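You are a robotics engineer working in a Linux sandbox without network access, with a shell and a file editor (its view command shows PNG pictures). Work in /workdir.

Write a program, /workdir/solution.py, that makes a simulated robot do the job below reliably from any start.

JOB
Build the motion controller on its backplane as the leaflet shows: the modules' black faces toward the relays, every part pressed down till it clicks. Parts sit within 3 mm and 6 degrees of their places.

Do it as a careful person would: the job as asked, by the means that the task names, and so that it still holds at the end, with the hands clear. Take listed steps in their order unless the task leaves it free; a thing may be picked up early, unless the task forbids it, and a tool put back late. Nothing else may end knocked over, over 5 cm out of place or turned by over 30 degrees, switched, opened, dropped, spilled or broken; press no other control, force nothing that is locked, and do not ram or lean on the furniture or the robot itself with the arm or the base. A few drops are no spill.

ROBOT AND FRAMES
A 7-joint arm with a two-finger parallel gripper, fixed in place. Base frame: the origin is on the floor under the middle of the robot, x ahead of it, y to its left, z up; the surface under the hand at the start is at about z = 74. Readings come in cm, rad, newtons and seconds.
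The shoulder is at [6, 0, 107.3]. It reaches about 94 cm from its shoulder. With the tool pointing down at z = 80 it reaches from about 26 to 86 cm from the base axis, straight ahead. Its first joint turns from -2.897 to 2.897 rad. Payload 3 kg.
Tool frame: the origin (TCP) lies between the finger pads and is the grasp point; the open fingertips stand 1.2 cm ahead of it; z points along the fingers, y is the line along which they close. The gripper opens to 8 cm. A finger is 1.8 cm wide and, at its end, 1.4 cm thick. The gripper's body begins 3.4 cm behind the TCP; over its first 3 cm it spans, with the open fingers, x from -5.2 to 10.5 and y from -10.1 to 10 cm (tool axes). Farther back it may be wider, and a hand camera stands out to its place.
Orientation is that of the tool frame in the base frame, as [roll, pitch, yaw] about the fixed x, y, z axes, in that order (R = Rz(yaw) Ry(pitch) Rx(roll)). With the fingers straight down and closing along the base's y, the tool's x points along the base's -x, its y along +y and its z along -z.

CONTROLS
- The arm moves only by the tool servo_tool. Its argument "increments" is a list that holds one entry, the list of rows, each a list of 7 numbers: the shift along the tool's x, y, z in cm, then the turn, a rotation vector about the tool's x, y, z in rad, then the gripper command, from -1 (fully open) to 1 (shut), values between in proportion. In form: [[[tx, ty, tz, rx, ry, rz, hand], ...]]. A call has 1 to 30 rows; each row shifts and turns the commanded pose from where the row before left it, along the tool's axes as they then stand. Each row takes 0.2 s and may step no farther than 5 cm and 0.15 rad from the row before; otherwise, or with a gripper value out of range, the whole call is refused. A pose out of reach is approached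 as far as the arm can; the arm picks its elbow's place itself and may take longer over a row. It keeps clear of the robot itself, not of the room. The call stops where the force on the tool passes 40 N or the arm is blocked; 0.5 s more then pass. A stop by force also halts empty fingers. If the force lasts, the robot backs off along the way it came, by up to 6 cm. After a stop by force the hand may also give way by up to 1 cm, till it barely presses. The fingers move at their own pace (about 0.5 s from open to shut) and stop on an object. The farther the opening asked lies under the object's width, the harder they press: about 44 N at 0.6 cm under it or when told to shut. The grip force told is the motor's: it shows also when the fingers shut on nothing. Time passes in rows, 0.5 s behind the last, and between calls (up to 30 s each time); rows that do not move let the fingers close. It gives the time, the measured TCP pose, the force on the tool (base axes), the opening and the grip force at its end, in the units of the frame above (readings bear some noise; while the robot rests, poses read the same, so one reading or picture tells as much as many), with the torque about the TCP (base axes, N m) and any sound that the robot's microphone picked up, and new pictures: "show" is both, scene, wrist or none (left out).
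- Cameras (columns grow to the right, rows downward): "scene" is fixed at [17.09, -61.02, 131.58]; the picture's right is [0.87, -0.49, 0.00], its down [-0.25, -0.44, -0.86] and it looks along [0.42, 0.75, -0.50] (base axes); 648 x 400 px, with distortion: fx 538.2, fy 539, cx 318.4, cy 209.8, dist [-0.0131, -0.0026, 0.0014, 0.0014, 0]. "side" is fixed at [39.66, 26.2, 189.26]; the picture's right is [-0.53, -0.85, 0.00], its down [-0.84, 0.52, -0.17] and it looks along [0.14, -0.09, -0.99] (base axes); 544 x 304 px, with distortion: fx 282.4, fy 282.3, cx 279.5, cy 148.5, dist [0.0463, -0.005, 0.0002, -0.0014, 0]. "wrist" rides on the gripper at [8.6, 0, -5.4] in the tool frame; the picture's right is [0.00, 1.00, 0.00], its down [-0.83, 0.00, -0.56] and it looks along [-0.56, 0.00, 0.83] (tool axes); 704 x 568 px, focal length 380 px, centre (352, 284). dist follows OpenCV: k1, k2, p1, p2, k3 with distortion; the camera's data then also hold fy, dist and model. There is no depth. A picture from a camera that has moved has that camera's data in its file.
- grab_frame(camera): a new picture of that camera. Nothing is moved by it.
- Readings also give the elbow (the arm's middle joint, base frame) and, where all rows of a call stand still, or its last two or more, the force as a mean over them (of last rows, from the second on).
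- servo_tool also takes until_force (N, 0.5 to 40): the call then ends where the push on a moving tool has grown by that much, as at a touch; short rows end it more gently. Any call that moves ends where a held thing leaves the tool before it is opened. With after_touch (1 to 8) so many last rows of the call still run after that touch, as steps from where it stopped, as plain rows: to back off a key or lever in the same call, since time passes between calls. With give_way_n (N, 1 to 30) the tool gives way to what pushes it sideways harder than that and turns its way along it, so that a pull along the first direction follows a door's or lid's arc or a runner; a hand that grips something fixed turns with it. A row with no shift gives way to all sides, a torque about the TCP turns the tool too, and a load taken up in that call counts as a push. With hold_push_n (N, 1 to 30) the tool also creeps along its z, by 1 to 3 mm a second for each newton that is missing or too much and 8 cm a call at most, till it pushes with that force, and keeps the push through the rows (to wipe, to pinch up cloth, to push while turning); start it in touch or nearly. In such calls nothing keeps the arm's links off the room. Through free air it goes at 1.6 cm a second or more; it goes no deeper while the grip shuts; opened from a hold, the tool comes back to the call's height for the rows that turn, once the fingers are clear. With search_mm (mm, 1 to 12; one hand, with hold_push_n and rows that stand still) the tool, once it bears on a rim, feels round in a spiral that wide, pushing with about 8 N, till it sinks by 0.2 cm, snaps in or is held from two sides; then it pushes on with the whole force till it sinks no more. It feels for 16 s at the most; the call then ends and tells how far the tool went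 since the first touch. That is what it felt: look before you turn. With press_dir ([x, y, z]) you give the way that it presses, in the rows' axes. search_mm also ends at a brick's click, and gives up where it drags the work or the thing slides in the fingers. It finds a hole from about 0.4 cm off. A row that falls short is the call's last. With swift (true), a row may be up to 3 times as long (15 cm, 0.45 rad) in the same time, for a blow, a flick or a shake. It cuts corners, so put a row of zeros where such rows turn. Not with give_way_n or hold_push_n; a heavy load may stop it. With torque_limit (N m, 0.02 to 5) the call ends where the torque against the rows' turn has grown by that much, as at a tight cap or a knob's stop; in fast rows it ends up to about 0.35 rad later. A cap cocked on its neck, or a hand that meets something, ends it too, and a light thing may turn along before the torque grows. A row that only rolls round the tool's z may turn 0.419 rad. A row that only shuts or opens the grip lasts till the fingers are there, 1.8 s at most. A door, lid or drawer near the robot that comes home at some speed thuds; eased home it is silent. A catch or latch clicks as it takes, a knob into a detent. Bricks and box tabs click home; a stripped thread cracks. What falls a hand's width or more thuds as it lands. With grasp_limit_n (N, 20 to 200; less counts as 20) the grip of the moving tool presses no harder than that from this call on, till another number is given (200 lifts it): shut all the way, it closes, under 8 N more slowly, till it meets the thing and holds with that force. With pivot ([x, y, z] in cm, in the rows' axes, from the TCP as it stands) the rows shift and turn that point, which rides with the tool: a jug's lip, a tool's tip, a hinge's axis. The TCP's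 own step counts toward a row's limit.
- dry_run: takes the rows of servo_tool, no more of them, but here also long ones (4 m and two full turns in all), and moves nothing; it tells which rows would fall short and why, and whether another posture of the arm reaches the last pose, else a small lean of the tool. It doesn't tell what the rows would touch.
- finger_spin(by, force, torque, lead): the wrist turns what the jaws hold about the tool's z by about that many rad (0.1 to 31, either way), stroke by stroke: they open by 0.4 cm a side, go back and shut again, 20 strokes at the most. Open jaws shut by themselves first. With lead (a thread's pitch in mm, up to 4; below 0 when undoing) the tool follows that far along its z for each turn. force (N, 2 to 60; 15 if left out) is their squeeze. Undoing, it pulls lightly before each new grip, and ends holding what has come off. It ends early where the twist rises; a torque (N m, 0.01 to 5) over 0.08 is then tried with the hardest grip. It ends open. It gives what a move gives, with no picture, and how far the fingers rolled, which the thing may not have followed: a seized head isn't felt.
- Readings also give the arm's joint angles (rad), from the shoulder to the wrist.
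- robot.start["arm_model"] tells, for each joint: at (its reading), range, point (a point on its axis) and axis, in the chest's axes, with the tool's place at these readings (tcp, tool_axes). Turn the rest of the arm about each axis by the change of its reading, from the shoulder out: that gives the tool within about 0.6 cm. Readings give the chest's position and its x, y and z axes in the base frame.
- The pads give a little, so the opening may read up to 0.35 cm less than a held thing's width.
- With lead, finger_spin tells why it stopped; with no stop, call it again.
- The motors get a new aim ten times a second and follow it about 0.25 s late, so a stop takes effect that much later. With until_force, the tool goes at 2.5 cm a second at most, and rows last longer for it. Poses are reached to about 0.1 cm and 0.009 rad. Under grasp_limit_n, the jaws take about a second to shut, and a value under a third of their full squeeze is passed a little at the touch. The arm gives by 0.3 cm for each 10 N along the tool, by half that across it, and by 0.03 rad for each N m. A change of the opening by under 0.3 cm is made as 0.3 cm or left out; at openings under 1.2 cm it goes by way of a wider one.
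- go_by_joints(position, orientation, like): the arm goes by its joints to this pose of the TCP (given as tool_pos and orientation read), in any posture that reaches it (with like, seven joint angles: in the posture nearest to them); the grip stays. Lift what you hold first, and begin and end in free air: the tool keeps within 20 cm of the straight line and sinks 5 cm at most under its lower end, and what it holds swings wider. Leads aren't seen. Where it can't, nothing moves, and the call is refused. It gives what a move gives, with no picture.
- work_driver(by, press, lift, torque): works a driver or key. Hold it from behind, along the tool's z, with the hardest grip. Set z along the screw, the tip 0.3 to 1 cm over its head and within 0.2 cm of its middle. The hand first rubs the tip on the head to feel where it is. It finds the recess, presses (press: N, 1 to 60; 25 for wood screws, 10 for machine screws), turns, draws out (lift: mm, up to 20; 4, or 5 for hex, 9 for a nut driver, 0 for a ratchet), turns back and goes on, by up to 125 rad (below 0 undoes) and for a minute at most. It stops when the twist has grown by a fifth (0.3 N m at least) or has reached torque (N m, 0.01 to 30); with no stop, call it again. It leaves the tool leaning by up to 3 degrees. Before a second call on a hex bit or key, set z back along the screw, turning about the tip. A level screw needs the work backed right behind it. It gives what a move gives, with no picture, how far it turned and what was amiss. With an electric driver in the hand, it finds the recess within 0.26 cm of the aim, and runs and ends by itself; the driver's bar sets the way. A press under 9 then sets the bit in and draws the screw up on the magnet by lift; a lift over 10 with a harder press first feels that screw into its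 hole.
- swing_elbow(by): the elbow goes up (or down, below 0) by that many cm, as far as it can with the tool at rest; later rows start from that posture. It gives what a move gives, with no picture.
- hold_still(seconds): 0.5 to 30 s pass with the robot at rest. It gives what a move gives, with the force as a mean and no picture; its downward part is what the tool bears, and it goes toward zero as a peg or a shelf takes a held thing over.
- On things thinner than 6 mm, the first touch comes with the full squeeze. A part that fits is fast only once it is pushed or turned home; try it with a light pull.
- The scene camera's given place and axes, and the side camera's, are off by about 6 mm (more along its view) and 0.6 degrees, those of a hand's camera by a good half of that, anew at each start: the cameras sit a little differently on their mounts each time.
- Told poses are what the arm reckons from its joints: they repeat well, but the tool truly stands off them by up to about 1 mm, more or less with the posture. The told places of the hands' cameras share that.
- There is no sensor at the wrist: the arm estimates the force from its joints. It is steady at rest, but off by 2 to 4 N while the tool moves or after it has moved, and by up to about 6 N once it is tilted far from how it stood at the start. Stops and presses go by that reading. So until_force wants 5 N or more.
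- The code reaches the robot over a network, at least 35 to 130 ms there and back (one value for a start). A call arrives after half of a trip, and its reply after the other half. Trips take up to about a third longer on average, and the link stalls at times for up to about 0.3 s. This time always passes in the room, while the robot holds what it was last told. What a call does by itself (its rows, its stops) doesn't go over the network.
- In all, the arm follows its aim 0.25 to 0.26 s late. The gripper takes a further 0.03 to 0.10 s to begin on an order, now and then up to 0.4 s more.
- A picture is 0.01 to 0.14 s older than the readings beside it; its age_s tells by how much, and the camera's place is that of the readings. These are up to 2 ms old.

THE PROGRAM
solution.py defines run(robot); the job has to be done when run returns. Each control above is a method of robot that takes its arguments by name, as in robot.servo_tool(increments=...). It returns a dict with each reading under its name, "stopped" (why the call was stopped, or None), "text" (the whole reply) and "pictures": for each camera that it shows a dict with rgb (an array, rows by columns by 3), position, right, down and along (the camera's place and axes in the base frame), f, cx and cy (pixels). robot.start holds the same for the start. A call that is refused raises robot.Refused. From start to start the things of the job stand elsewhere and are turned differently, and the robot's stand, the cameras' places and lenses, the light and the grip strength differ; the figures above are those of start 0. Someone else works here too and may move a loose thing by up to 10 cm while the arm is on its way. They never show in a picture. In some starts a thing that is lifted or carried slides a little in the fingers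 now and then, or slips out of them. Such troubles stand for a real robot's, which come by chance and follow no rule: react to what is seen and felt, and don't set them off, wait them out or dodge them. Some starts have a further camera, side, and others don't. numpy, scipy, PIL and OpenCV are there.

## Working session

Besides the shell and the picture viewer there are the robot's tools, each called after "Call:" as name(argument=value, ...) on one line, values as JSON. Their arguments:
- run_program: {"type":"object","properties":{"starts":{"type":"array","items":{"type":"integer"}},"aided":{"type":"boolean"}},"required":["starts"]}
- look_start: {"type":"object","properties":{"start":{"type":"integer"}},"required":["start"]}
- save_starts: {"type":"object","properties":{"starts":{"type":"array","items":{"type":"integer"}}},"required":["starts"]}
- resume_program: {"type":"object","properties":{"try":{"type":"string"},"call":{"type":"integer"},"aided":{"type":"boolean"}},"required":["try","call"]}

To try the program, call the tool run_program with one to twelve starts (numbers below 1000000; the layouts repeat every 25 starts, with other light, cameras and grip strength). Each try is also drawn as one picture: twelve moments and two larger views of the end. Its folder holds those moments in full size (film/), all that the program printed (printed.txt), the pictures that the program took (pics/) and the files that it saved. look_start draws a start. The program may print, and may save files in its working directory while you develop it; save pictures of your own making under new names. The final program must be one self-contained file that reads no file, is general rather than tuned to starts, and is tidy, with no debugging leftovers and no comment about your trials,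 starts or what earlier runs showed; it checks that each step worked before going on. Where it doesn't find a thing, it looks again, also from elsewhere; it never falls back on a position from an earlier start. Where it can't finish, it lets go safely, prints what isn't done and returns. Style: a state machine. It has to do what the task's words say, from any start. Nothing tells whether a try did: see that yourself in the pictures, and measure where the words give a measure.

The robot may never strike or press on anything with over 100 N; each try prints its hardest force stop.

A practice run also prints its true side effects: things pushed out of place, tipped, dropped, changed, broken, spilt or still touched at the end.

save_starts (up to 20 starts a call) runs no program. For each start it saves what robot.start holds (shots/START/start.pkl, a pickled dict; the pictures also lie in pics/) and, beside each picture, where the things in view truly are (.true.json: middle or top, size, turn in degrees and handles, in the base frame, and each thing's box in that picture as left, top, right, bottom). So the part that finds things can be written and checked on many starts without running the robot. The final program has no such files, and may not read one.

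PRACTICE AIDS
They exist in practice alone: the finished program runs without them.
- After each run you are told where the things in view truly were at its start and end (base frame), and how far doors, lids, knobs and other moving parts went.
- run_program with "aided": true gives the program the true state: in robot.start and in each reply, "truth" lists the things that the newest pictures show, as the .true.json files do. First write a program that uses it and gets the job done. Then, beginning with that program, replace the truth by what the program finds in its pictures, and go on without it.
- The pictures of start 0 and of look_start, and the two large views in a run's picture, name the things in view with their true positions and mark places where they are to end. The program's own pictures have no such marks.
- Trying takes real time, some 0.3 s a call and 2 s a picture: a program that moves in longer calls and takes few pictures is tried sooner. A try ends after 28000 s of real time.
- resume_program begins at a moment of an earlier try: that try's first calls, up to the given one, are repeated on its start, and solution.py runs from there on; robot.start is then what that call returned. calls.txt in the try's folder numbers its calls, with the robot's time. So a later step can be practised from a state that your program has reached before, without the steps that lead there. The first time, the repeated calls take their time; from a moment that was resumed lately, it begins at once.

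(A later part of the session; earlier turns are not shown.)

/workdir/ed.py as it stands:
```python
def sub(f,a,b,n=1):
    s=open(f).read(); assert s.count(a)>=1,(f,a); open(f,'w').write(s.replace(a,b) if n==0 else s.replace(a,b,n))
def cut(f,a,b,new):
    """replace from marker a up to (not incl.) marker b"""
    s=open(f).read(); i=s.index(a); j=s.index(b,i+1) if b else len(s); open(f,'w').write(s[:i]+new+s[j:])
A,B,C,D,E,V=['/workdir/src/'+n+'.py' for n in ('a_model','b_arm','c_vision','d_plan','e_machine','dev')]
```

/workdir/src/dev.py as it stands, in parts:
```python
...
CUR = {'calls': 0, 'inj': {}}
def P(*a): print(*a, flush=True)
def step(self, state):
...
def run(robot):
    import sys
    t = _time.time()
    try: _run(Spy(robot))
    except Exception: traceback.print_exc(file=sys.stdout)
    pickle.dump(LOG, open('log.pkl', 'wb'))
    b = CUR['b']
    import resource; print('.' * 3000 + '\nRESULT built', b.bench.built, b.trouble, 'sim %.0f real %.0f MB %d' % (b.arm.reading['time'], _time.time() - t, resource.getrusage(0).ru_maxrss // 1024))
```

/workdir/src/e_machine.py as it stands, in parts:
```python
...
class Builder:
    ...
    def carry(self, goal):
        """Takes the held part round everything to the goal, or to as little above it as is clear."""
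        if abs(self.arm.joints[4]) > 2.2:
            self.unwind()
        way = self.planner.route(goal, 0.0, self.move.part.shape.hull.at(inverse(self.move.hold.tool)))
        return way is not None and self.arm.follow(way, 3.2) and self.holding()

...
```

Call:
run_program(starts=[112,113,114,115,116,117,118,119,120,121,122,123], aided=true)

```text
start 112: the program ran to its end; ended at 1690 s after 797 calls; force stops 0; side effects: none; picture: runs/021_start112/film.png
truly, at the start (base frame, cm): supply module middle [39.5, 15.7, 75.9], turned 86.0 degrees; processor module middle [74.0, 51.8, 76.2], turned -109.0 degrees; input module middle [62.9, 48.4, 75.2], turned -139.0 degrees; output module middle [73.9, 13.7, 75.2], turned -90.0 degrees; safety module middle [41.4, -5.8, 75.2], turned 53.0 degrees; axis module middle [51.2, -1.4, 75.5], turned -58.0 degrees; terminal block middle [46.6, 18.6, 74.7], turned 129.0 degrees; memory block middle [76.1, 29.3, 74.7], turned 150.0 degrees; terminal block middle [48.7, 46.5, 74.7], turned 7.0 degrees; terminal block middle [68.0, -23.4, 74.7], turned -55.0 degrees; terminal block middle [58.8, -20.1, 74.7], turned -49.0 degrees; terminal block middle [71.2, -8.2, 74.7], turned 93.0 degrees; plug-in relay middle [66.4, 37.9, 75.1], turned -52.0 degrees; plug-in relay middle [76.4, 35.2, 75.1], turned 42.0 degrees; plug-in relay middle [38.5, 30.2, 75.1], turned 92.0 degrees; fuse carrier middle [50.5, 7.6, 74.7], turned 67.0 degrees
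truly, at the end (base frame, cm): supply module middle [63.7, 26.8, 78.2], turned -90.0 degrees; processor module middle [63.7, 21.7, 78.2], turned -90.0 degrees; input module middle [63.7, 17.3, 78.2], turned -91.0 degrees; output module middle [63.7, 13.9, 78.2], turned -90.0 degrees; safety module middle [63.7, 10.5, 78.2], turned -90.0 degrees; axis module middle [63.7, 6.8, 78.2], turned -90.0 degrees; terminal block middle [63.7, 26.8, 82.0], turned 90.0 degrees; memory block middle [63.7, 21.7, 82.0], turned -90.0 degrees; terminal block middle [63.7, 17.3, 82.0], turned -91.0 degrees; terminal block middle [63.7, 13.9, 82.0], turned -91.0 degrees; terminal block middle [63.7, 10.5, 82.0], turned -90.0 degrees; terminal block middle [63.7, 6.8, 82.0], turned -90.0 degrees; plug-in relay middle [55.7, 22.4, 77.0], turned -90.0 degrees; plug-in relay middle [55.7, 17.8, 77.0], turned -90.0 degrees; plug-in relay middle [55.7, 27.0, 77.0], turned -90.0 degrees; fuse carrier middle [55.7, 11.8, 76.4], turned -90.0 degrees
.............................................................................................................................................................................................................................................................................................................................................................................................................................................................................................................................................................................................................................................................................................................................................................................................................................................................................................................................................................................................................................................................................................................................................................................................................................................................................................................................................................................................................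............................................................................................................................................................................................................................................................................................................................................................................................................................................................................................................................................................................................................................................................................................................................................................................................................................................................................................................................................................................................................................................................................................................................................
RESULT built 17  sim 1690 real 913 MB 245

start 113: the program ran to its end; ended at 1800 s after 830 calls; force stops 1, the hardest at 40 N; side effects: none; picture: runs/021_start113/film.png
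truly, at the start (base frame, cm): supply module middle [58.4, 29.9, 75.9], turned 9.0 degrees; processor module middle [39.3, 29.2, 76.2], turned -90.0 degrees; input module middle [59.4, 43.5, 75.2], turned -147.0 degrees; output module middle [81.3, -20.6, 75.2], turned -6.0 degrees; safety module middle [70.4, 26.1, 75.2], turned -5.0 degrees; axis module middle [61.0, -16.7, 75.5], turned 72.0 degrees; terminal block middle [79.8, 34.1, 74.7], turned -82.0 degrees; memory block middle [70.3, 40.2, 74.7], turned 155.0 degrees; terminal block middle [51.3, 35.0, 74.7], turned -25.0 degrees; terminal block middle [34.3, 12.2, 74.7], turned -89.0 degrees; terminal block middle [50.1, -17.5, 74.7], turned 143.0 degrees; terminal block middle [68.5, -13.3, 74.7], turned 47.0 degrees; plug-in relay middle [69.1, 9.8, 76.1], turned 163.0 degrees; plug-in relay middle [69.3, 17.4, 75.1], turned -91.0 degrees; plug-in relay middle [44.7, 39.9, 75.1], turned 25.0 degrees; fuse carrier middle [41.9, 4.6, 74.7], turned 151.0 degrees
truly, at the end (base frame, cm): supply module middle [58.7, 21.8, 78.2], turned -90.0 degrees; processor module middle [58.7, 16.7, 78.2], turned -90.0 degrees; input module middle [58.7, 12.3, 78.2], turned -90.0 degrees; output module middle [58.7, 8.9, 78.2], turned -90.0 degrees; safety module middle [58.7, 5.5, 78.2], turned -90.0 degrees; axis module middle [58.7, 1.8, 78.2], turned -90.0 degrees; terminal block middle [58.7, 21.8, 82.0], turned -90.0 degrees; memory block middle [58.7, 16.7, 82.0], turned -90.0 degrees; terminal block middle [58.7, 12.3, 82.0], turned -90.0 degrees; terminal block middle [58.7, 8.9, 82.0], turned 90.0 degrees; terminal block middle [58.7, 5.5, 82.0], turned -90.0 degrees; terminal block middle [58.7, 1.8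, 82.0], turned -90.0 degrees; plug-in relay middle [50.7, 12.8, 77.0], turned 91.0 degrees; plug-in relay middle [50.7, 22.0, 77.0], turned 90.0 degrees; plug-in relay middle [50.7, 17.4, 77.0], turned -89.0 degrees; fuse carrier middle [50.7, 6.8, 76.4], turned -89.0 degrees
..........................................................................................................................................................................................................................................................................................................................................................................................................................................................................................................................................................................................................................................................................................................................................................................................................................................................................................................................................................................................................................................................................................................................................................................................................................................................................................................................................................................................................................................................................................................................................................................................................................................................................................................................................................................................................................................................................................................................................................................................................................................................................................................................................................................................................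..............................................................................................................................................................................................................................................................................................................................................
RESULT built 17  sim 1799 real 1003 MB 252

start 114: the program ran to its end; ended at 1771 s after 797 calls; force stops 1, the hardest at 40 N; side effects: none; picture: runs/021_start114/film.png
truly, at the start (base frame, cm): supply module middle [71.9, 40.9, 75.9], turned -62.0 degrees; processor module middle [68.4, 28.0, 76.2], turned -105.0 degrees; input module middle [59.1, 23.7, 75.2], turned -109.0 degrees; output module middle [34.3, -6.5, 75.2], turned 73.0 degrees; safety module middle [67.3, -20.6, 75.2], turned 149.0 degrees; axis module middle [54.8, -22.4, 75.5], turned 67.0 degrees; terminal block middle [71.6, 8.8, 74.7], turned 146.0 degrees; memory block middle [71.2, -0.1, 74.7], turned -97.0 degrees; terminal block middle [54.0, 48.1, 74.7], turned 169.0 degrees; terminal block middle [65.9, -32.6, 74.7], turned -65.0 degrees; terminal block middle [45.2, -21.6, 74.7], turned 29.0 degrees; terminal block middle [72.1, -13.0, 74.7], turned 15.0 degrees; plug-in relay middle [39.6, 12.3, 75.1], turned 73.0 degrees; plug-in relay middle [41.4, 20.7, 75.1], turned 40.0 degrees; plug-in relay middle [39.7, 2.9, 75.1], turned -164.0 degrees; fuse carrier middle [75.5, -38.6, 74.7], turned 138.0 degrees
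truly, at the end (base frame, cm): supply module middle [58.7, 11.8, 78.2], turned -90.0 degrees; processor module middle [58.7, 6.7, 78.2], turned -90.0 degrees; input module middle [58.7, 2.3, 78.2], turned -90.0 degrees; output module middle [58.7, -1.1, 78.2], turned -90.0 degrees; safety module middle [58.7, -4.5, 78.2], turned -90.0 degrees; axis module middle [58.7, -8.2, 78.2], turned -90.0 degrees; terminal block middle [58.7, 11.8, 82.0], turned 90.0 degrees; memory block middle [58.7, 6.7, 82.0], turned -90.0 degrees; terminal block middle [58.7, 2.3, 82.0], turned 90.0 degrees; terminal block middle [58.7, -1.1, 82.0], turned -90.0 degrees; terminal block middle [58.7, -4.5, 82.0], turned 90.0 degrees; terminal block middle [58.7, -8.2, 82.0], turned 90.0 degrees; plug-in relay middle [50.8, 7.4, 77.0], turned 91.0 degrees; plug-in relay middle [50.7, 12.0, 77.0], turned 91.0 degrees; plug-in relay middle [50.8, 2.8, 77.0], turned -89.0 degrees; fuse carrier middle [50.7, -7.8, 76.3], turned -90.0 degrees
......................................................................................................................................................................................................................................................................................................................................................................................................................................................................................................................................................................................................................................................................................................................................................................................................................................................................................................................................................................................................................................................................................................................................................................................................................................................................................................................................................................................................................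...................................................................................................................................................................................................................................................................................................................................................................................................................................................................................................................................................................................................................................................................................................................................................................................................................................................................................................................................................................................................................................................................................................................................
RESULT built 17  sim 1771 real 927 MB 247

start 115: the program ran to its end; ended at 1921 s after 937 calls; force stops 1, the hardest at 40 N; side effects: none; picture: runs/021_start115/film.png
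truly, at the start (base frame, cm): supply module middle [70.5, -29.2, 75.9], turned 92.0 degrees; processor module middle [68.6, 5.8, 76.2], turned 88.0 degrees; input module middle [38.3, 4.1, 75.2], turned 3.0 degrees; output module middle [33.6, -27.3, 75.2], turned 147.0 degrees; safety module middle [69.0, -50.8, 75.2], turned 151.0 degrees; axis module middle [57.4, -44.4, 75.5], turned -145.0 degrees; terminal block middle [67.7, -21.5, 74.7], turned -92.0 degrees; memory block middle [70.4, -13.2, 74.7], turned 57.0 degrees; terminal block middle [54.2, 17.8, 74.7], turned 98.0 degrees; terminal block middle [35.1, -36.7, 74.7], turned -60.0 degrees; terminal block middle [37.0, -44.2, 74.7], turned 169.0 degrees; terminal block middle [60.1, -52.2, 74.7], turned -148.0 degrees; plug-in relay middle [43.7, -30.8, 75.1], turned -179.0 degrees; plug-in relay middle [47.7, -2.7, 75.1], turned 152.0 degrees; plug-in relay middle [56.1, -0.5, 75.1], turned 1.0 degrees; fuse carrier middle [45.4, -46.3, 74.7], turned -1.0 degrees
truly, at the end (base frame, cm): supply module middle [58.7, -13.2, 78.2], turned -90.0 degrees; processor module middle [58.7, -18.3, 78.2], turned -90.0 degrees; input module middle [58.7, -22.7, 78.2], turned -90.0 degrees; output module middle [58.7, -26.1, 78.2], turned -90.0 degrees; safety module middle [58.7, -29.5, 78.2], turned -90.0 degrees; axis module middle [58.7, -33.2, 78.2], turned -89.0 degrees; terminal block middle [58.7, -13.2, 82.0], turned -90.0 degrees; memory block middle [58.7, -18.3, 82.0], turned -90.0 degrees; terminal block middle [58.7, -22.7, 82.0], turned 90.0 degrees; terminal block middle [58.7, -26.1, 82.0], turned -90.0 degrees; terminal block middle [58.7, -29.5, 82.0], turned -90.0 degrees; terminal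 block middle [58.7, -33.2, 82.0], turned -90.0 degrees; plug-in relay middle [50.8, -22.2, 77.0], turned -90.0 degrees; plug-in relay middle [50.7, -17.6, 77.0], turned 90.0 degrees; plug-in relay middle [50.7, -13.0, 77.0], turned -90.0 degrees; fuse carrier middle [50.7, -32.8, 76.4], turned -90.0 degrees
..........................................................................................................................................................................................................................................................................................................................................................................................................................................................................................................................................................................................................................................................................................................................................................................................................................................................................................................................................................................................................................................................................................................................................................................................................................................................................................................................................................................................................................................................................................................................................................................................................................................................................................................................................................................................................................................................................................................................................................................................................................................................................................................................................................................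..............................................................................................................................................................................................................................................................................................................................................................................
RESULT built 17  sim 1921 real 1084 MB 262

start 116: the program ran to its end; ended at 1958 s after 900 calls; force stops 0; side effects: none; picture: runs/021_start116/film.png
truly, at the start (base frame, cm): supply module middle [73.4, 10.9, 75.9], turned -82.0 degrees; processor module middle [56.4, 7.0, 76.2], turned 38.0 degrees; input module middle [46.6, 19.6, 75.2], turned 102.0 degrees; output module middle [46.9, -19.9, 75.2], turned 66.0 degrees; safety module middle [56.2, -46.0, 75.2], turned -97.0 degrees; axis module middle [76.5, -35.3, 75.5], turned -59.0 degrees; terminal block middle [77.8, 1.1, 74.7], turned 16.0 degrees; memory block middle [41.8, -11.0, 74.7], turned -37.0 degrees; terminal block middle [76.1, -8.9, 74.7], turned 141.0 degrees; terminal block middle [58.8, -1.3, 74.7], turned 20.0 degrees; terminal block middle [65.2, -59.8, 74.7], turned 120.0 degrees; terminal block middle [69.9, -43.5, 74.7], turned -75.0 degrees; plug-in relay middle [53.5, -36.6, 75.1], turned 81.0 degrees; plug-in relay middle [74.4, -16.4, 75.1], turned 168.0 degrees; plug-in relay middle [60.5, 17.0, 75.1], turned 40.0 degrees; fuse carrier middle [74.5, -21.9, 74.7], turned 49.0 degrees
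truly, at the end (base frame, cm): supply module middle [63.7, -8.2, 78.2], turned -89.0 degrees; processor module middle [63.7, -13.3, 78.2], turned -90.0 degrees; input module middle [63.7, -17.7, 78.2], turned -91.0 degrees; output module middle [63.7, -21.1, 78.2], turned -90.0 degrees; safety module middle [63.7, -24.5, 78.2], turned -90.0 degrees; axis module middle [63.7, -28.2, 78.2], turned -90.0 degrees; terminal block middle [63.7, -8.2, 82.0], turned -89.0 degrees; memory block middle [63.7, -13.3, 82.0], turned -90.0 degrees; terminal block middle [63.7, -17.7, 82.0], turned -90.0 degrees; terminal block middle [63.7, -21.1, 82.0], turned 90.0 degrees; terminal block middle [63.7, -24.5, 82.0], turned -90.0 degrees; terminal block middle [63.7, -28.2, 82.0], turned -90.0 degrees; plug-in relay middle [55.7, -17.2, 77.0], turned -91.0 degrees; plug-in relay middle [55.7, -12.6, 77.0], turned 90.0 degrees; plug-in relay middle [55.7, -8.0, 77.0], turned 90.0 degrees; fuse carrier middle [55.7, -27.8, 76.4], turned 90.0 degrees
.................................................................................................................................................................................................................................................................................................................................................................................................................................................................................................................................................................................................................................................................................................................................................................................................................................................................................................................................................................................................................................................................................................................................................................................................................................................................................................................................................................................................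.......................................................................................................................................................................................................................................................................................................................................................................................................................................................................................................................................................................................................................................................................................................................................................................................................................................................................................................................................................................................................................................................................................................................................................
RESULT built 17  sim 1958 real 1085 MB 320

start 117: the program ran to its end; ended at 1703 s after 798 calls; force stops 1, the hardest at 40 N; side effects: none; picture: runs/021_start117/film.png
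truly, at the start (base frame, cm): supply module middle [71.2, 35.0, 75.9], turned -1.0 degrees; processor module middle [74.4, 19.1, 76.2], turned -110.0 degrees; input module middle [59.8, 47.5, 75.2], turned 34.0 degrees; output module middle [49.8, -11.2, 75.2], turned -20.0 degrees; safety module middle [43.6, 5.2, 75.2], turned 144.0 degrees; axis module middle [72.9, -17.5, 75.5], turned -121.0 degrees; terminal block middle [56.6, 29.8, 74.7], turned -139.0 degrees; memory block middle [43.5, 20.3, 74.7], turned 36.0 degrees; terminal block middle [50.6, 39.1, 74.7], turned 121.0 degrees; terminal block middle [77.2, -1.0, 74.7], turned -60.0 degrees; terminal block middle [75.9, -6.5, 74.7], turned -114.0 degrees; terminal block middle [63.1, -15.9, 74.7], turned 34.0 degrees; plug-in relay middle [77.7, 28.7, 75.1], turned -1.0 degrees; plug-in relay middle [69.9, 26.9, 75.1], turned 148.0 degrees; plug-in relay middle [50.3, 12.6, 75.1], turned 109.0 degrees; fuse carrier middle [56.7, -25.8, 74.7], turned -52.0 degrees
truly, at the end (base frame, cm): supply module middle [63.7, 16.8, 78.2], turned -90.0 degrees; processor module middle [63.7, 11.7, 78.2], turned -90.0 degrees; input module middle [63.7, 7.3, 78.2], turned -90.0 degrees; output module middle [63.7, 3.9, 78.2], turned -90.0 degrees; safety module middle [63.7, 0.5, 78.2], turned -91.0 degrees; axis module middle [63.7, -3.2, 78.2], turned -90.0 degrees; terminal block middle [63.7, 16.8, 82.0], turned -90.0 degrees; memory block middle [63.7, 11.7, 82.0], turned -91.0 degrees; terminal block middle [63.7, 7.3, 82.0], turned -90.0 degrees; terminal block middle [63.7, 3.9, 82.0], turned -90.0 degrees; terminal block middle [63.7, 0.5, 82.0], turned -91.0 degrees; terminal block middle [63.7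, -3.2, 82.0], turned -90.0 degrees; plug-in relay middle [55.7, 12.4, 77.0], turned 90.0 degrees; plug-in relay middle [55.7, 17.0, 77.0], turned -90.0 degrees; plug-in relay middle [55.7, 7.8, 77.0], turned -91.0 degrees; fuse carrier middle [55.7, 1.8, 76.4], turned -90.0 degrees
....................................................................................................................................................................................................................................................................................................................................................................................................................................................................................................................................................................................................................................................................................................................................................................................................................................................................................................................................................................................................................................................................................................................................................................................................................................................................................................................................................................................................................................................................................................................................................................................................................................................................................................................................................................................................................................................................................................................................................................................................................................................................................................................................................................................................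.....................................................................................................................................................................................................................................................................................................................................................
RESULT built 17  sim 1703 real 936 MB 248

start 118: the program ran to its end; ended at 1819 s after 850 calls; force stops 0; side effects: none; picture: runs/021_start118/film.png
truly, at the start (base frame, cm): supply module middle [63.2, 52.4, 75.9], turned 98.0 degrees; processor module middle [50.1, 17.7, 76.2], turned -133.0 degrees; input module middle [60.8, 64.4, 75.2], turned -49.0 degrees; output module middle [67.7, -9.4, 75.2], turned -156.0 degrees; safety module middle [66.3, -18.9, 75.2], turned -33.0 degrees; axis module middle [45.7, 3.2, 75.5], turned 26.0 degrees; terminal block middle [79.2, 10.4, 74.7], turned 14.0 degrees; memory block middle [79.5, 16.7, 74.7], turned 43.0 degrees; terminal block middle [77.4, 25.5, 74.7], turned -67.0 degrees; terminal block middle [68.4, -0.8, 74.7], turned 9.0 degrees; terminal block middle [90.2, -13.7, 74.7], turned 82.0 degrees; terminal block middle [78.8, -13.6, 74.7], turned 93.0 degrees; plug-in relay middle [57.6, 42.3, 75.1], turned -112.0 degrees; plug-in relay middle [80.6, 37.7, 75.1], turned 82.0 degrees; plug-in relay middle [47.5, 34.6, 75.1], turned 65.0 degrees; fuse carrier middle [49.7, -7.1, 74.7], turned 46.0 degrees
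truly, at the end (base frame, cm): supply module middle [68.7, 31.8, 78.2], turned -90.0 degrees; processor module middle [68.7, 26.7, 78.2], turned -90.0 degrees; input module middle [68.7, 22.3, 78.2], turned -90.0 degrees; output module middle [68.7, 18.9, 78.2], turned -90.0 degrees; safety module middle [68.7, 15.5, 78.2], turned -90.0 degrees; axis module middle [68.7, 11.8, 78.2], turned -90.0 degrees; terminal block middle [68.7, 31.8, 82.0], turned -89.0 degrees; memory block middle [68.7, 26.7, 82.0], turned -90.0 degrees; terminal block middle [68.7, 22.3, 82.0], turned -90.0 degrees; terminal block middle [68.7, 18.9, 82.0], turned -90.0 degrees; terminal block middle [68.7, 15.5, 82.0], turned -90.0 degrees; terminal block middle [68.7, 11.8, 82.0], turned -90.0 degrees; plug-in relay middle [60.7, 27.4, 77.0], turned -90.0 degrees; plug-in relay middle [60.7, 22.8, 77.0], turned -90.0 degrees; plug-in relay middle [60.7, 32.0, 77.0], turned -89.0 degrees; fuse carrier middle [60.7, 12.2, 76.4], turned -90.0 degrees
..........................................................................................................................................................................................................................................................................................................................................................................................................................................................................................................................................................................................................................................................................................................................................................................................................................................................................................................................................................................................................................................................................................................................................................................................................................................................................................................................................................................................................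...............................................................................................................................................................................................................................................................................................................................................................................................................................................................................................................................................................................................................................................................................................................................................................................................................................................................................................................................................................................................................................................................................................................................................
RESULT built 17  sim 1819 real 987 MB 238

start 119: the program ran to its end; ended at 1717 s after 848 calls; force stops 1, the hardest at 40 N; side effects: none; picture: runs/021_start119/film.png
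truly, at the start (base frame, cm): supply module middle [44.3, 56.5, 75.9], turned -19.0 degrees; processor module middle [48.7, 24.2, 76.2], turned 39.0 degrees; input module middle [23.9, 65.4, 75.2], turned -8.0 degrees; output module middle [62.3, 8.1, 75.2], turned -178.0 degrees; safety module middle [76.4, 12.7, 75.2], turned -114.0 degrees; axis module middle [82.9, 19.4, 75.5], turned -26.0 degrees; terminal block middle [43.4, 67.3, 74.7], turned -50.0 degrees; memory block middle [61.6, 55.5, 74.7], turned -12.0 degrees; terminal block middle [41.8, 43.1, 74.7], turned 76.0 degrees; terminal block middle [92.3, 11.5, 74.7], turned 88.0 degrees; terminal block middle [73.4, 38.7, 74.7], turned -99.0 degrees; terminal block middle [82.2, 32.4, 74.7], turned 96.0 degrees; plug-in relay middle [55.9, 19.6, 75.1], turned -13.0 degrees; plug-in relay middle [20.3, 43.4, 75.1], turned 42.0 degrees; plug-in relay middle [38.6, 37.0, 75.1], turned 29.0 degrees; fuse carrier middle [74.7, 21.7, 74.7], turned -45.0 degrees
truly, at the end (base frame, cm): supply module middle [54.4, 42.8, 78.2], turned -45.0 degrees; processor module middle [58.0, 39.2, 78.2], turned -45.0 degrees; input module middle [61.1, 36.1, 78.2], turned -45.0 degrees; output module middle [63.5, 33.7, 78.2], turned -45.0 degrees; safety module middle [65.9, 31.3, 78.2], turned -45.0 degrees; axis module middle [68.5, 28.6, 78.2], turned -45.0 degrees; terminal block middle [54.4, 42.8, 82.0], turned -46.0 degrees; memory block middle [58.0, 39.2, 82.0], turned -45.0 degrees; terminal block middle [61.1, 36.1, 82.0], turned -45.0 degrees; terminal block middle [63.5, 33.7, 82.0], turned -45.0 degrees; terminal block middle [65.9, 31.3, 82.0], turned -45.0 degrees; terminal block middle [68.5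, 28.6, 82.0], turned -45.0 degrees; plug-in relay middle [55.1, 30.7, 77.0], turned -46.0 degrees; plug-in relay middle [48.6, 37.3, 77.0], turned 136.0 degrees; plug-in relay middle [51.9, 34.0, 77.0], turned 135.0 degrees; fuse carrier middle [59.4, 26.5, 76.4], turned -45.0 degrees
.................................................................................................................................................................................................................................................................................................................................................................................................................................................................................................................................................................................................................................................................................................................................................................................................................................................................................................................................................................................................................................................................................................................................................................................................................................................................................................................................................................................................................................................................................................................................................................................................................................................................................................................................................................................................................................................................................................................................................................................................................................................................................................................................................................................................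........................................................................................................................................................................................................................................................................................................................................................
RESULT built 17  sim 1717 real 948 MB 241

start 120: the program ran to its end; ended at 1704 s after 806 calls; force stops 0; side effects: none; picture: runs/021_start120/film.png
truly, at the start (base frame, cm): supply module middle [74.2, 20.4, 75.9], turned 91.0 degrees; processor module middle [57.4, 49.7, 76.2], turned -143.0 degrees; input module middle [43.7, 41.1, 75.2], turned 126.0 degrees; output module middle [66.6, -22.0, 75.2], turned -45.0 degrees; safety module middle [54.5, -18.0, 75.2], turned -128.0 degrees; axis module middle [63.1, -8.1, 75.5], turned 110.0 degrees; terminal block middle [65.8, 37.0, 74.7], turned -128.0 degrees; memory block middle [54.4, 36.9, 74.7], turned 101.0 degrees; terminal block middle [44.4, 22.4, 74.7], turned 68.0 degrees; terminal block middle [75.1, -15.5, 74.7], turned 18.0 degrees; terminal block middle [76.4, 11.6, 74.7], turned -122.0 degrees; terminal block middle [48.0, -0.3, 74.7], turned 20.0 degrees; plug-in relay middle [44.2, 58.6, 75.1], turned 70.0 degrees; plug-in relay middle [38.7, 17.6, 75.1], turned 109.0 degrees; plug-in relay middle [72.7, 39.6, 75.1], turned -13.0 degrees; fuse carrier middle [41.0, -9.7, 74.7], turned -71.0 degrees
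truly, at the end (base frame, cm): supply module middle [63.7, 26.8, 78.2], turned -90.0 degrees; processor module middle [63.7, 21.7, 78.2], turned -90.0 degrees; input module middle [63.7, 17.3, 78.2], turned -90.0 degrees; output module middle [63.7, 13.9, 78.2], turned -90.0 degrees; safety module middle [63.7, 10.5, 78.2], turned -90.0 degrees; axis module middle [63.7, 6.8, 78.2], turned -90.0 degrees; terminal block middle [63.7, 26.8, 82.0], turned 90.0 degrees; memory block middle [63.7, 21.7, 82.0], turned -90.0 degrees; terminal block middle [63.7, 17.3, 82.0], turned 90.0 degrees; terminal block middle [63.7, 13.9, 82.0], turned -90.0 degrees; terminal block middle [63.7, 10.5, 82.0], turned 90.0 degrees; terminal block middle [63.7, 6.8, 82.0], turned 89.0 degrees; plug-in relay middle [55.7, 17.8, 77.0], turned -90.0 degrees; plug-in relay middle [55.7, 27.0, 77.0], turned -90.0 degrees; plug-in relay middle [55.7, 22.4, 77.0], turned -91.0 degrees; fuse carrier middle [55.7, 11.8, 76.4], turned 90.0 degrees
.................................................................................................................................................................................................................................................................................................................................................................................................................................................................................................................................................................................................................................................................................................................................................................................................................................................................................................................................................................................................................................................................................................................................................................................................................................................................................................................................................................................................................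........................................................................................................................................................................................................................................................................................................................................................................................................................................................................................................................................................................................................................................................................................................................................................................................................................................................................................................................................................................................................................................................................................................................................
RESULT built 17  sim 1704 real 920 MB 243

start 121: the program ran to its end; ended at 1665 s after 768 calls; force stops 0; side effects: none; picture: runs/021_start121/film.png
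truly, at the start (base frame, cm): supply module middle [43.5, 18.5, 75.9], turned 113.0 degrees; processor module middle [60.6, 42.0, 76.2], turned 138.0 degrees; input module middle [75.4, 15.3, 75.2], turned -15.0 degrees; output module middle [84.3, -3.7, 75.2], turned 139.0 degrees; safety module middle [64.0, -10.2, 75.2], turned -38.0 degrees; axis module middle [63.4, -21.8, 75.5], turned -171.0 degrees; terminal block middle [36.2, 34.2, 74.7], turned 93.0 degrees; memory block middle [56.8, 54.0, 74.7], turned 109.0 degrees; terminal block middle [73.1, 28.9, 74.7], turned 1.0 degrees; terminal block middle [77.0, -15.0, 74.7], turned -59.0 degrees; terminal block middle [33.1, -1.6, 74.7], turned -102.0 degrees; terminal block middle [51.5, -4.2, 74.7], turned -171.0 degrees; plug-in relay middle [45.9, 35.4, 75.1], turned 138.0 degrees; plug-in relay middle [70.5, 37.2, 75.1], turned 52.0 degrees; plug-in relay middle [71.2, 49.9, 75.1], turned 74.0 degrees; fuse carrier middle [45.1, 7.6, 74.7], turned 102.0 degrees
truly, at the end (base frame, cm): supply module middle [63.7, 26.8, 78.2], turned -90.0 degrees; processor module middle [63.7, 21.7, 78.2], turned -90.0 degrees; input module middle [63.7, 17.3, 78.2], turned -90.0 degrees; output module middle [63.7, 13.9, 78.2], turned -90.0 degrees; safety module middle [63.7, 10.5, 78.2], turned -90.0 degrees; axis module middle [63.7, 6.8, 78.2], turned -90.0 degrees; terminal block middle [63.7, 26.8, 82.0], turned 90.0 degrees; memory block middle [63.7, 21.7, 82.0], turned 90.0 degrees; terminal block middle [63.7, 17.3, 82.0], turned -90.0 degrees; terminal block middle [63.7, 13.9, 82.0], turned -90.0 degrees; terminal block middle [63.7, 10.5, 82.0], turned 90.0 degrees; terminal block middle [63.7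, 6.8, 82.0], turned 90.0 degrees; plug-in relay middle [55.7, 27.0, 77.0], turned -90.0 degrees; plug-in relay middle [55.7, 22.4, 77.0], turned -90.0 degrees; plug-in relay middle [55.7, 17.8, 77.0], turned -90.0 degrees; fuse carrier middle [55.7, 11.8, 76.4], turned -90.0 degrees
...................................................................................................................................................................................................................................................................................................................................................................................................................................................................................................................................................................................................................................................................................................................................................................................................................................................................................................................................................................................................................................................................................................................................................................................................................................................................................................................................................................................................................................................................................................................................................................................................................................................................................................................................................................................................................................................................................................................................................................................................................................................................................................................................................................................................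......................................................................................................................................................................................................................................................................................................................................................
RESULT built 17  sim 1665 real 930 MB 242

start 122: the program ran to its end; ended at 2065 s after 947 calls; force stops 0; side effects: none; picture: runs/021_start122/film.png
truly, at the start (base frame, cm): supply module middle [17.8, 53.3, 75.9], turned -15.0 degrees; processor module middle [33.8, 79.6, 76.2], turned 80.0 degrees; input module middle [26.3, 71.1, 75.2], turned -64.0 degrees; output module middle [74.3, 41.4, 75.2], turned -75.0 degrees; safety module middle [29.3, 38.9, 75.2], turned 58.0 degrees; axis module middle [61.9, 37.9, 75.5], turned -123.0 degrees; terminal block middle [39.8, 74.5, 74.7], turned -49.0 degrees; memory block middle [54.6, 63.5, 74.7], turned -120.0 degrees; terminal block middle [13.2, 83.9, 74.7], turned -136.0 degrees; terminal block middle [61.2, 58.3, 74.7], turned 82.0 degrees; terminal block middle [31.6, 49.2, 74.7], turned -155.0 degrees; terminal block middle [64.7, 24.0, 74.7], turned 163.0 degrees; plug-in relay middle [13.8, 71.1, 75.1], turned 115.0 degrees; plug-in relay middle [47.6, 68.8, 75.1], turned -130.0 degrees; plug-in relay middle [22.6, 64.4, 75.1], turned -65.0 degrees; fuse carrier middle [43.8, 29.4, 74.7], turned 145.0 degrees
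truly, at the end (base frame, cm): supply module middle [40.2, 64.0, 78.2], turned -45.0 degrees; processor module middle [43.8, 60.4, 78.2], turned -45.0 degrees; input module middle [46.9, 57.3, 78.2], turned -45.0 degrees; output module middle [49.3, 54.9, 78.2], turned -45.0 degrees; safety module middle [51.7, 52.5, 78.2], turned -45.0 degrees; axis module middle [54.4, 49.9, 78.2], turned -45.0 degrees; terminal block middle [40.2, 64.0, 82.0], turned -45.0 degrees; memory block middle [43.8, 60.4, 82.0], turned 135.0 degrees; terminal block middle [46.9, 57.3, 82.0], turned 135.0 degrees; terminal block middle [49.3, 54.9, 82.0], turned 135.0 degrees; terminal block middle [51.7, 52.5, 82.0], turned -45.0 degrees; terminal block middle [54.4, 49.9, 82.0], turned -45.0 degrees; plug-in relay middle [40.9, 52.0, 77.0], turned 135.0 degrees; plug-in relay middle [34.4, 58.5, 77.0], turned -45.0 degrees; plug-in relay middle [37.7, 55.3, 77.0], turned -46.0 degrees; fuse carrier middle [48.4, 44.5, 76.3], turned -45.0 degrees
..........................................................................................................................................................................................................................................................................................................................................................................................................................................................................................................................................................................................................................................................................................................................................................................................................................................................................................................................................................................................................................................................................................................................................................................................................................................................................................................................................................................................................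..............................................................................................................................................................................................................................................................................................................................................................................................................................................................................................................................................................................................................................................................................................................................................................................................................................................................................................................................................................................................................................................................................................................................................
RESULT built 17  sim 2065 real 1048 MB 307

start 123: the program ran to its end; ended at 1905 s after 915 calls; force stops 0; side effects: none; picture: runs/021_start123/film.png
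truly, at the start (base frame, cm): supply module middle [39.7, 12.4, 75.9], turned 169.0 degrees; processor module middle [65.6, 11.2, 76.2], turned 115.0 degrees; input module middle [62.6, -6.0, 75.2], turned 171.0 degrees; output module middle [50.2, -63.0, 75.2], turned -164.0 degrees; safety module middle [67.2, -52.8, 75.2], turned 34.0 degrees; axis module middle [49.3, -49.1, 75.5], turned 49.0 degrees; terminal block middle [71.0, 3.6, 74.7], turned -94.0 degrees; memory block middle [42.1, -30.8, 74.7], turned 56.0 degrees; terminal block middle [50.2, 2.2, 74.7], turned -67.0 degrees; terminal block middle [68.1, -14.1, 74.7], turned -4.0 degrees; terminal block middle [28.9, -40.4, 74.7], turned -45.0 degrees; terminal block middle [41.7, -44.9, 74.7], turned 111.0 degrees; plug-in relay middle [48.8, 12.4, 75.1], turned 159.0 degrees; plug-in relay middle [70.1, -25.2, 75.1], turned -174.0 degrees; plug-in relay middle [39.4, -4.1, 75.1], turned 43.0 degrees; fuse carrier middle [41.3, -37.3, 74.7], turned 70.0 degrees
truly, at the end (base frame, cm): supply module middle [58.7, -18.2, 78.2], turned -90.0 degrees; processor module middle [58.7, -23.3, 78.2], turned -90.0 degrees; input module middle [58.7, -27.7, 78.2], turned -90.0 degrees; output module middle [58.7, -31.1, 78.2], turned -90.0 degrees; safety module middle [58.7, -34.5, 78.2], turned -90.0 degrees; axis module middle [58.7, -38.2, 78.2], turned -90.0 degrees; terminal block middle [58.7, -18.2, 82.0], turned -90.0 degrees; memory block middle [58.7, -23.3, 82.0], turned -90.0 degrees; terminal block middle [58.7, -27.7, 82.0], turned -90.0 degrees; terminal block middle [58.7, -31.1, 82.0], turned -90.0 degrees; terminal block middle [58.7, -34.5, 82.0], turned -90.0 degrees; terminal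 block middle [58.7, -38.2, 82.0], turned 91.0 degrees; plug-in relay middle [50.8, -27.3, 77.1], turned 91.0 degrees; plug-in relay middle [50.7, -22.6, 77.0], turned -91.0 degrees; plug-in relay middle [50.7, -18.0, 77.0], turned -89.0 degrees; fuse carrier middle [50.7, -33.2, 76.4], turned 90.0 degrees
............................................................................................................................................................................................................................................................................................................................................................................................................................................................................................................................................................................................................................................................................................................................................................................................................................................................................................................................................................................................................................................................................................................................................................................................................................................................................................................................................................................................................................................................................................................................................................................................................................................................................................................................................................................................................................................................................................................................................................................................................................................................................................................................................................................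............................................................................................................................................................................................................................................................................................................................................................................
RESULT built 17  sim 1905 real 1051 MB 319
```

```bash
cd /workdir; cat > /tmp/e5.py <<'EOF'
from ed import *
sub(V,"def P(*a): print(*a, flush=True)","_OUT = open('dev.txt', 'w')\ndef P(*a): print(*a, flush=True, file=_OUT)")
sub(V,"import resource; print('.' * 3000 + '\\nRESULT built'","import resource; P('RESULT built'")
EOF
./py /tmp/e5.py; cat > an.sh <<'EOF'
#!/bin/bash
# anomalies of a dev run: an.sh RUN [maxlines]
for d in runs/$1*; do [ -f $d/dev.txt ] && { cp $d/printed.txt $d/said.txt; mv $d/dev.txt $d/printed.txt; }
echo "== ${d#runs/} $(tail -1 $d/printed.txt) moves $(grep -c MOVE $d/printed.txt) $(grep -hv '^All parts' $d/said.txt 2>/dev/null | tail -3)"; grep "FLY failed\|-> RECOVER\|-> SEARCH_[PT]\|Error\|passed its limit\|blocked\|DOUBT\|PULL\|UNWIND\|SHORT\|STRAY\|APPROACH -> CHOOSE\|CHOOSE -> CHOOSE" $d/printed.txt | grep -v "FLY failed carry.* w 0\.[0-9]*$" | sed "s/  */ /g; s/; the commanded.*//; s/stopped in row//; s/(the readings.*//; s/the force on the tool//; s/ ([0-9.]*s)//; s/terminal block/term/" | cut -c1-${W:-150} | head -${2:-10}; done
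EOF
chmod +x an.sh; ./an.sh 021
```

```text
== 021_start112 RESULT built 17  sim 1690 real 913 MB 245 moves 47 
[3] t=394 c=176 APPROACH -> CHOOSE
== 021_start113 RESULT built 17  sim 1799 real 1003 MB 252 moves 47 
 c222 {'until_force': 7} [58.6, 8.88, 81.16] F [0.5, 0.0, 0.6] w 5.35  6:  passed its limit at 40 N 
[13] t=1365 c=614 SET_DOWN -> RECOVER
[13] t=1400 c=634 SET_DOWN -> RECOVER
[14] t=1518 c=696 ALIGN -> RECOVER
== 021_start114 RESULT built 17  sim 1771 real 927 MB 247 moves 46 
 c77 {} [58.63, 11.67, 80.02] F [0.7, -0.6, 0.4] w 5.98  1:  passed its limit at 40 N 
== 021_start115 RESULT built 17  sim 1921 real 1084 MB 262 moves 52 
[0] t=96 c=42 APPROACH -> CHOOSE
[0] t=151 c=70 SET_DOWN -> RECOVER
 c116 {'hold_push_n': 30, 'search_mm': 3} [58.65, -13.17, 80.01] F [-2.1, 2.0, -1.4] w 5.4 snap [-0.01, 0.03, -0.1]  5:  passed its limit at 40 N 
[2] t=391 c=187 SET_DOWN -> RECOVER
[2] t=398 c=192 SEARCH_NEAR -> SEARCH_PLATE
[8] t=984 c=470 SET_DOWN -> RECOVER
[8] t=990 c=475 SEARCH_NEAR -> SEARCH_PLATE
[8] t=1072 c=510 ALIGN -> RECOVER
[8] t=1076 c=514 SEARCH_NEAR -> SEARCH_PLATE
[13] t=1586 c=770 SET_DOWN -> RECOVER
== 021_start116 RESULT built 17  sim 1958 real 1085 MB 320 moves 51 
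[6] t=789 c=344 ALIGN -> RECOVER
[11] t=1253 c=566 SET_DOWN -> RECOVER
[13] t=1540 c=700 ALIGN -> RECOVER
[16] t=1822 c=835 SET_DOWN -> RECOVER
[16] t=1830 c=841 SEARCH_NEAR -> SEARCH_PLATE
 MOVE fuse carrier STRAY [80.24 -7.28 74.64] [1. 0. 0.] tilt 0 roll 3 skew 0 open 3.6 merit 0.62 -> [70.75 0.5 74.68]
== 021_start117 RESULT built 17  sim 1703 real 936 MB 248 moves 46 
[0] t=106 c=44 APPROACH -> CHOOSE
 c124 {'hold_push_n': 30, 'search_mm': 3} [63.69, 11.68, 80.12] F [1.6, -1.3, -1.4] w 5.4 snap [-0.04, 0.03, -0.12]  5:  passed its limit at 40 N 
[14] t=1412 c=654 CHOOSE -> CHOOSE
 MOVE relay STRAY [50.32 12.57 75.07] [-1. -0. -0.] tilt -0 roll 0 skew 0 open 3.8 merit 0.82 -> [54.89 26.98 75.14]
== 021_start118 RESULT built 17  sim 1819 real 987 MB 238 moves 48 
[10] t=1090 c=499 CHOOSE -> CHOOSE
[10] t=1112 c=506 CHOOSE -> CHOOSE
[10] t=1134 c=513 CHOOSE -> CHOOSE
[10] t=1156 c=520 CHOOSE -> CHOOSE
 MOVE yellow term STRAY [ 90.21 -13.77 74.68] [1. 0. 0.] tilt 40 roll -0 skew 40 open 5.4 merit -0.36 -> [ 66.16 -18.87 74.73]
[10] t=1201 c=541 GRASP -> RECOVER
[14] t=1579 c=730 CHOOSE -> CHOOSE
 MOVE relay STRAY [80.59 37.62 75.03] [1. 0. 0.] tilt 15 roll -0 skew 0 open 5.1 merit 0.88 -> [47.93 47.28 75.13]
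== 021_start119 RESULT built 17  sim 1717 real 948 MB 241 moves 51 
 c209 {} [68.89, 6.76, 75.2] F [0.8, 1.2, 0.2] w 7.78  1:  passed its limit at 40 N 
 PULL False
[16] t=1600 c=788 PRESS -> RECOVER
[16] t=1610 c=795 APPROACH -> CHOOSE
== 021_start120 RESULT built 17  sim 1704 real 920 MB 243 moves 48 
[15] t=1546 c=724 APPROACH -> CHOOSE
== 021_start121 RESULT built 17  sim 1665 real 930 MB 242 moves 44 
[6] t=684 c=307 APPROACH -> CHOOSE
== 021_start122 RESULT built 17  sim 2065 real 1048 MB 307 moves 55 
[0] t=106 c=42 APPROACH -> CHOOSE
[0] t=156 c=66 SET_DOWN -> RECOVER
[4] t=627 c=281 SET_DOWN -> RECOVER
[5] t=833 c=375 ALIGN -> RECOVER
[5] t=843 c=381 SEARCH_NEAR -> SEARCH_PLATE
 MOVE axis module STRAY [56.59 45.86 76.73] [-1. -0. -0.] tilt 0 roll -0 skew 0 open 7.8 merit 1.30 -> [57. 19.94 75.55]
[9] t=1303 c=589 ALIGN -> RECOVER
[14] t=1709 c=777 SET_DOWN -> RECOVER
[14] t=1765 c=807 ALIGN -> RECOVER
[15] t=1897 c=865 SET_DOWN -> RECOVER
== 021_start123 RESULT built 17  sim 1905 real 1051 MB 319 moves 50 
[0] t=125 c=58 SET_DOWN -> RECOVER
[3] t=425 c=202 SET_DOWN -> RECOVER
[5] t=604 c=290 SET_DOWN -> RECOVER
[14] t=1462 c=710 ALIGN -> RECOVER
[14] t=1497 c=729 ALIGN -> RECOVER
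[16] t=1690 c=817 SET_DOWN -> RECOVER
[16] t=1751 c=849 ALIGN -> RECOVER
[16] t=1759 c=855 SEARCH_NEAR -> SEARCH_PLATE
 MOVE fuse carrier STRAY [ 53.74 -35.97 75.98] [1. 0. 0.] tilt -25 roll 1 skew 15 open 4.4 merit 0.09 -> [ 48.67 -47.02 74.72]
```

```bash
cd /workdir && sh() { grep -v "  pic " runs/021_start$1/printed.txt | grep -B$3 -A$4 -m1 -- "$2" | sed "s/  */ /g; s/; the commanded.*//; s/stopped in row//; s/(the readings.*//; s/the force on the tool//; s/terminal block/term/; s/changed by as much as was asked/touch/" | cut -c1-190; echo ----; }; sh 113 "c222" 3 4; sh 114 "c77 " 6 3; sh 119 "c209" 7 4;  sh 119 "PULL" 16 16; sh 118 "c=499 CHOOSE" 5 30
```

```text
[3] t=491 c=217 GRASP -> ALIGN (0.0s)
 c219 {'until_force': 7} [58.78, 8.91, 81.84] F [1.4, 0.5, -0.2] w 5.35 
[3] t=501 c=221 ALIGN -> PRESS (0.0s)
 c222 {'until_force': 7} [58.6, 8.88, 81.16] F [0.5, 0.0, 0.6] w 5.35  6:  passed its limit at 40 N 
 c223 {'hold_push_n': 30, 'search_mm': 3} [58.63, 8.92, 80.0] F [-0.3, -0.9, 0.9] w 5.36 snap [-0.02, 0.03, -0.11]  5: it sank and bears again, or is held from two sides
[3] t=511 c=224 PRESS -> VERIFY (0.0s)
 SEATCHECK ok output module 1 colour 0.94 edges 0.88 off 0.10 marks 0.23 -0.23
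[4] t=513 c=226 VERIFY -> CHOOSE (0.7s)
----
 c68 {'until_force': 9} [55.67, 35.89, 79.25] F [0.6, 0.5, 2.3] w 7.79 
[0] t=159 c=70 GRASP -> ALIGN (0.0s)
 c72 {'until_force': 7} [58.69, 11.64, 81.92] F [-2.2, 0.4, 0.7] w 5.39 
[0] t=167 c=74 ALIGN -> PRESS (0.0s)
 c75 {'until_force': 7} [58.72, 11.72, 80.14] F [-2.1, -0.9, 2.7] w 5.39  11:  touch
 c76 {'hold_push_n': 30, 'search_mm': 3} [58.68, 11.68, 80.0] F [0.4, -0.6, 0.9] w 5.39 snap [-0.05, -0.05, -0.14]  5: it sank and bears again, or is held from two sides
 c77 {} [58.63, 11.67, 80.02] F [0.7, -0.6, 0.4] w 5.98  1:  passed its limit at 40 N 
[0] t=177 c=77 PRESS -> VERIFY (0.0s)
 SEATCHECK ok supply module 1 colour 0.98 edges 0.92 off 0.04 marks 0.33 -0.01
[1] t=178 c=79 VERIFY -> CHOOSE (0.6s)
----
[4] t=419 c=199 EXAMINE -> CHOOSE (1.6s)
[4] t=419 c=199 CHOOSE -> APPROACH (0.6s)
 MOVE safety module shift [76.38 12.63 75.16] [1. 0. 0.] tilt -0 roll -0 skew 0 open 7.8 merit 0.99 -> [68.35 3.38 75.16]
[4] t=424 c=201 APPROACH -> GRASP (0.6s)
 c203 {'until_force': 9} [76.49, 12.75, 75.38] F [0.6, -0.4, -0.4] w 7.97 
[4] t=432 c=206 GRASP -> SET_DOWN (0.0s)
 c208 {'until_force': 5} [68.97, 6.72, 75.35] F [1.4, 0.4, 1.3] w 5.38 
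 c209 {} [68.89, 6.76, 75.2] F [0.8, 1.2, 0.2] w 7.78  1:  passed its limit at 40 N 
[4] t=437 c=209 SET_DOWN -> CHOOSE (0.0s)
[4] t=437 c=209 CHOOSE -> APPROACH (0.5s)
 MOVE safety module turn [68.94 6.68 75.16] [1. 0. 0.] tilt 49 roll -0 skew 0 open 7.8 merit 1.09 -> [68.94 6.68 73.96]
[4] t=441 c=212 APPROACH -> GRASP (0.4s)
----
 MOVE fuse carrier turn [64.68 -0.39 74.66] [1. 0. 0.] tilt 51 roll -0 skew 0 open 5.0 merit 0.61 -> [66.1 -1.8 73.96]
[16] t=1544 c=760 APPROACH -> GRASP (0.1s)
 c762 {'until_force': 9} [64.43, -1.52, 75.69] F [-1.4, 4.0, -2.1] w 5.02 
[16] t=1550 c=765 GRASP -> SET_DOWN (0.0s)
 c768 {'until_force': 5} [67.06, -2.1, 76.76] F [1.7, 1.3, 1.5] w 2.52  11:  touch
[16] t=1564 c=769 SET_DOWN -> CHOOSE (0.0s)
[16] t=1564 c=769 CHOOSE -> APPROACH (0.0s)
 MOVE fuse carrier SEAT [66.1 -1.8 75.51] [0. 0. 1.] tilt 0 roll 0 skew 0 open 3.8 merit 1.55 -> [62.59 23.23 74.76]
[16] t=1568 c=772 APPROACH -> GRASP (0.1s)
 c774 {'until_force': 9} [66.24, -1.8, 77.12] F [1.5, -0.3, 0.1] w 3.82 
[16] t=1574 c=777 GRASP -> ALIGN (0.0s)
 c779 {'until_force': 7} [62.63, 23.23, 79.67] F [1.5, 0.4, 0.0] w 1.32 
[16] t=1581 c=781 ALIGN -> PRESS (0.0s)
 c782 {'until_force': 7} [62.65, 23.31, 78.87] F [1.2, 1.0, 0.2] w 1.32  7:  touch
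 c783 {'hold_push_n': 30, 'search_mm': 3} [62.69, 23.72, 78.32] F [4.4, 1.9, -0.4] w 1.31 [0.07, 0.38, -0.4]  5: it sank and bears again, or is held from two sides
 c784 {'hold_push_n': 30, 'search_mm': 5} [62.63, 23.72, 78.43] F [4.6, 1.3, 0.4] w 1.31 [-0.07, 0.01, 0.12]  5: it sank and bears again, or is held from two sides
 PULL False
[16] t=1600 c=788 PRESS -> RECOVER (0.0s)
[16] t=1601 c=789 RECOVER -> SET_DOWN (0.1s)
 c791 {'until_force': 5} [67.5, 13.71, 77.09] F [2.2, -0.1, 0.0] w 1.31  10:  touch
[16] t=1607 c=792 SET_DOWN -> CHOOSE (0.0s)
[16] t=1607 c=792 CHOOSE -> APPROACH (0.0s)
 MOVE fuse carrier SEAT [67.53 13.75 75.51] [0. 0. 1.] tilt 0 roll 0 skew 0 open 3.8 merit 1.55 -> [62.59 23.23 74.76]
[16] t=1610 c=795 APPROACH -> CHOOSE (0.1s)
[16] t=1610 c=795 CHOOSE -> EXAMINE (0.2s)
 LOCATE fuse carrier EXAMINE merit 2.15 share 0.80 [17.31 -9.4 0.66] sky [-1. -0.02 -0.06] err 13.07 tilt 4/93
[16] t=1624 c=801 EXAMINE -> CHOOSE (2.1s)
[16] t=1624 c=801 CHOOSE -> APPROACH (0.3s)
 MOVE fuse carrier shift [64.64 14.66 74.66] [-1. -0. -0.] tilt -0 roll -0 skew 0 open 5.5 merit 0.53 -> [68.67 13.86 74.66]
[16] t=1630 c=803 APPROACH -> GRASP (0.2s)
 c805 {'until_force': 9} [64.59, 14.6, 75.37] F [2.0, -0.3, 0.5] w 5.5 
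[16] t=1637 c=808 GRASP -> SET_DOWN (0.0s)
 c810 {'until_force': 5} [69.06, 12.31, 75.37] F [1.0, 0.2, 2.5] w 3.01 
----
 c489 {'hold_push_n': 30, 'search_mm': 3} [68.69, 18.78, 83.47] F [0.6, -0.1, 1.7] w 3.31 snap [-0.06, -0.04, -0.11]  5: it sank and bears again, or is held from two sides
[9] t=1071 c=490 PRESS -> VERIFY (0.0s)
 SEATCHECK ok red term 1 colour 0.91 edges 0.94 off 0.17 
[10] t=1072 c=492 VERIFY -> CHOOSE (0.1s)
 LOCATE yellow term CHOOSE merit 2.14 share 0.92 [35.74 24.73 0.62] sky [-1. -0.01 0. ] err 0.10 tilt 90/90
[10] t=1090 c=499 CHOOSE -> CHOOSE (2.1s)
 LOCATE yellow term CHOOSE merit 2.14 share 0.93 [35.73 24.7 0.63] sky [ 1. 0.01 -0. ] err 0.08 tilt 90/90
[10] t=1112 c=506 CHOOSE -> CHOOSE (3.6s)
 LOCATE yellow term CHOOSE merit 2.12 share 0.90 [35.7 24.7 0.59] sky [1. 0.01 0.01] err 0.09 tilt 90/90
[10] t=1134 c=513 CHOOSE -> CHOOSE (3.7s)
 LOCATE yellow term CHOOSE merit 2.24 share 0.94 [35.73 24.72 0.65] sky [1. 0. 0.02] err 0.08 tilt 90/89
[10] t=1156 c=520 CHOOSE -> CHOOSE (3.6s)
[10] t=1156 c=520 CHOOSE -> APPROACH (2.1s)
 MOVE yellow term STRAY [ 90.21 -13.77 74.68] [1. 0. 0.] tilt 40 roll -0 skew 40 open 5.4 merit -0.36 -> [ 66.16 -18.87 74.73]
 c524 {'until_force': 9} [90.13, -14.34, 80.76] F [-0.8, 0.7, -0.3] w 5.39 
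[10] t=1177 c=524 APPROACH -> GRASP (0.0s)
 c526 {'until_force': 9} [89.93, -14.29, 75.71] F [-0.7, 0.6, 1.0] w 5.39 
[10] t=1183 c=529 GRASP -> SET_DOWN (0.0s)
 c531 {'until_force': 5} [65.25, -20.56, 75.73] F [-1.3, 0.2, 1.2] w 3.92  10:  touch
[10] t=1190 c=532 SET_DOWN -> CHOOSE (0.0s)
[10] t=1190 c=532 CHOOSE -> APPROACH (0.2s)
 MOVE yellow term turn [ 65.49 -20.04 74.73] [1. 0. 0.] tilt 51 roll -0 skew 0 open 5.8 merit 0.54 -> [ 65.49 -20.04 74.03]
[10] t=1194 c=535 APPROACH -> GRASP (0.3s)
 c537 {'until_force': 9} [64.88, -20.9, 75.67] F [-0.5, 1.6, 1.4] w 5.8 
[10] t=1201 c=541 GRASP -> RECOVER (0.0s)
[10] t=1210 c=545 RECOVER -> CHOOSE (0.4s)
[10] t=1210 c=545 CHOOSE -> EXAMINE (0.4s)
 LOCATE yellow term EXAMINE merit 2.52 share 0.90 [39.83 0.82 0.59] sky [ 1. -0.01 -0.02] err 0.10 tilt 90/91
[10] t=1228 c=553 EXAMINE -> CHOOSE (1.8s)
[10] t=1228 c=553 CHOOSE -> APPROACH (0.4s)
 MOVE yellow term shift [ 66.31 -17.86 74.73] [1. 0. 0.] tilt 0 roll 0 skew 0 open 5.0 merit 0.73 -> [ 67.72 -18.71 74.73]
[10] t=1236 c=555 APPROACH -> GRASP (0.3s)
 c557 {'until_force': 9} [66.67, -18.12, 75.42] F [-0.9, 1.3, 2.1] w 4.99 
[10] t=1242 c=560 GRASP -> SET_DOWN (0.0s)
 c562 {'until_force': 5} [67.4, -20.58, 75.48] F [-0.9, 1.1, 2.5] w 3.31  10:  touch
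[10] t=1249 c=563 SET_DOWN -> CHOOSE (0.0s)
----
```

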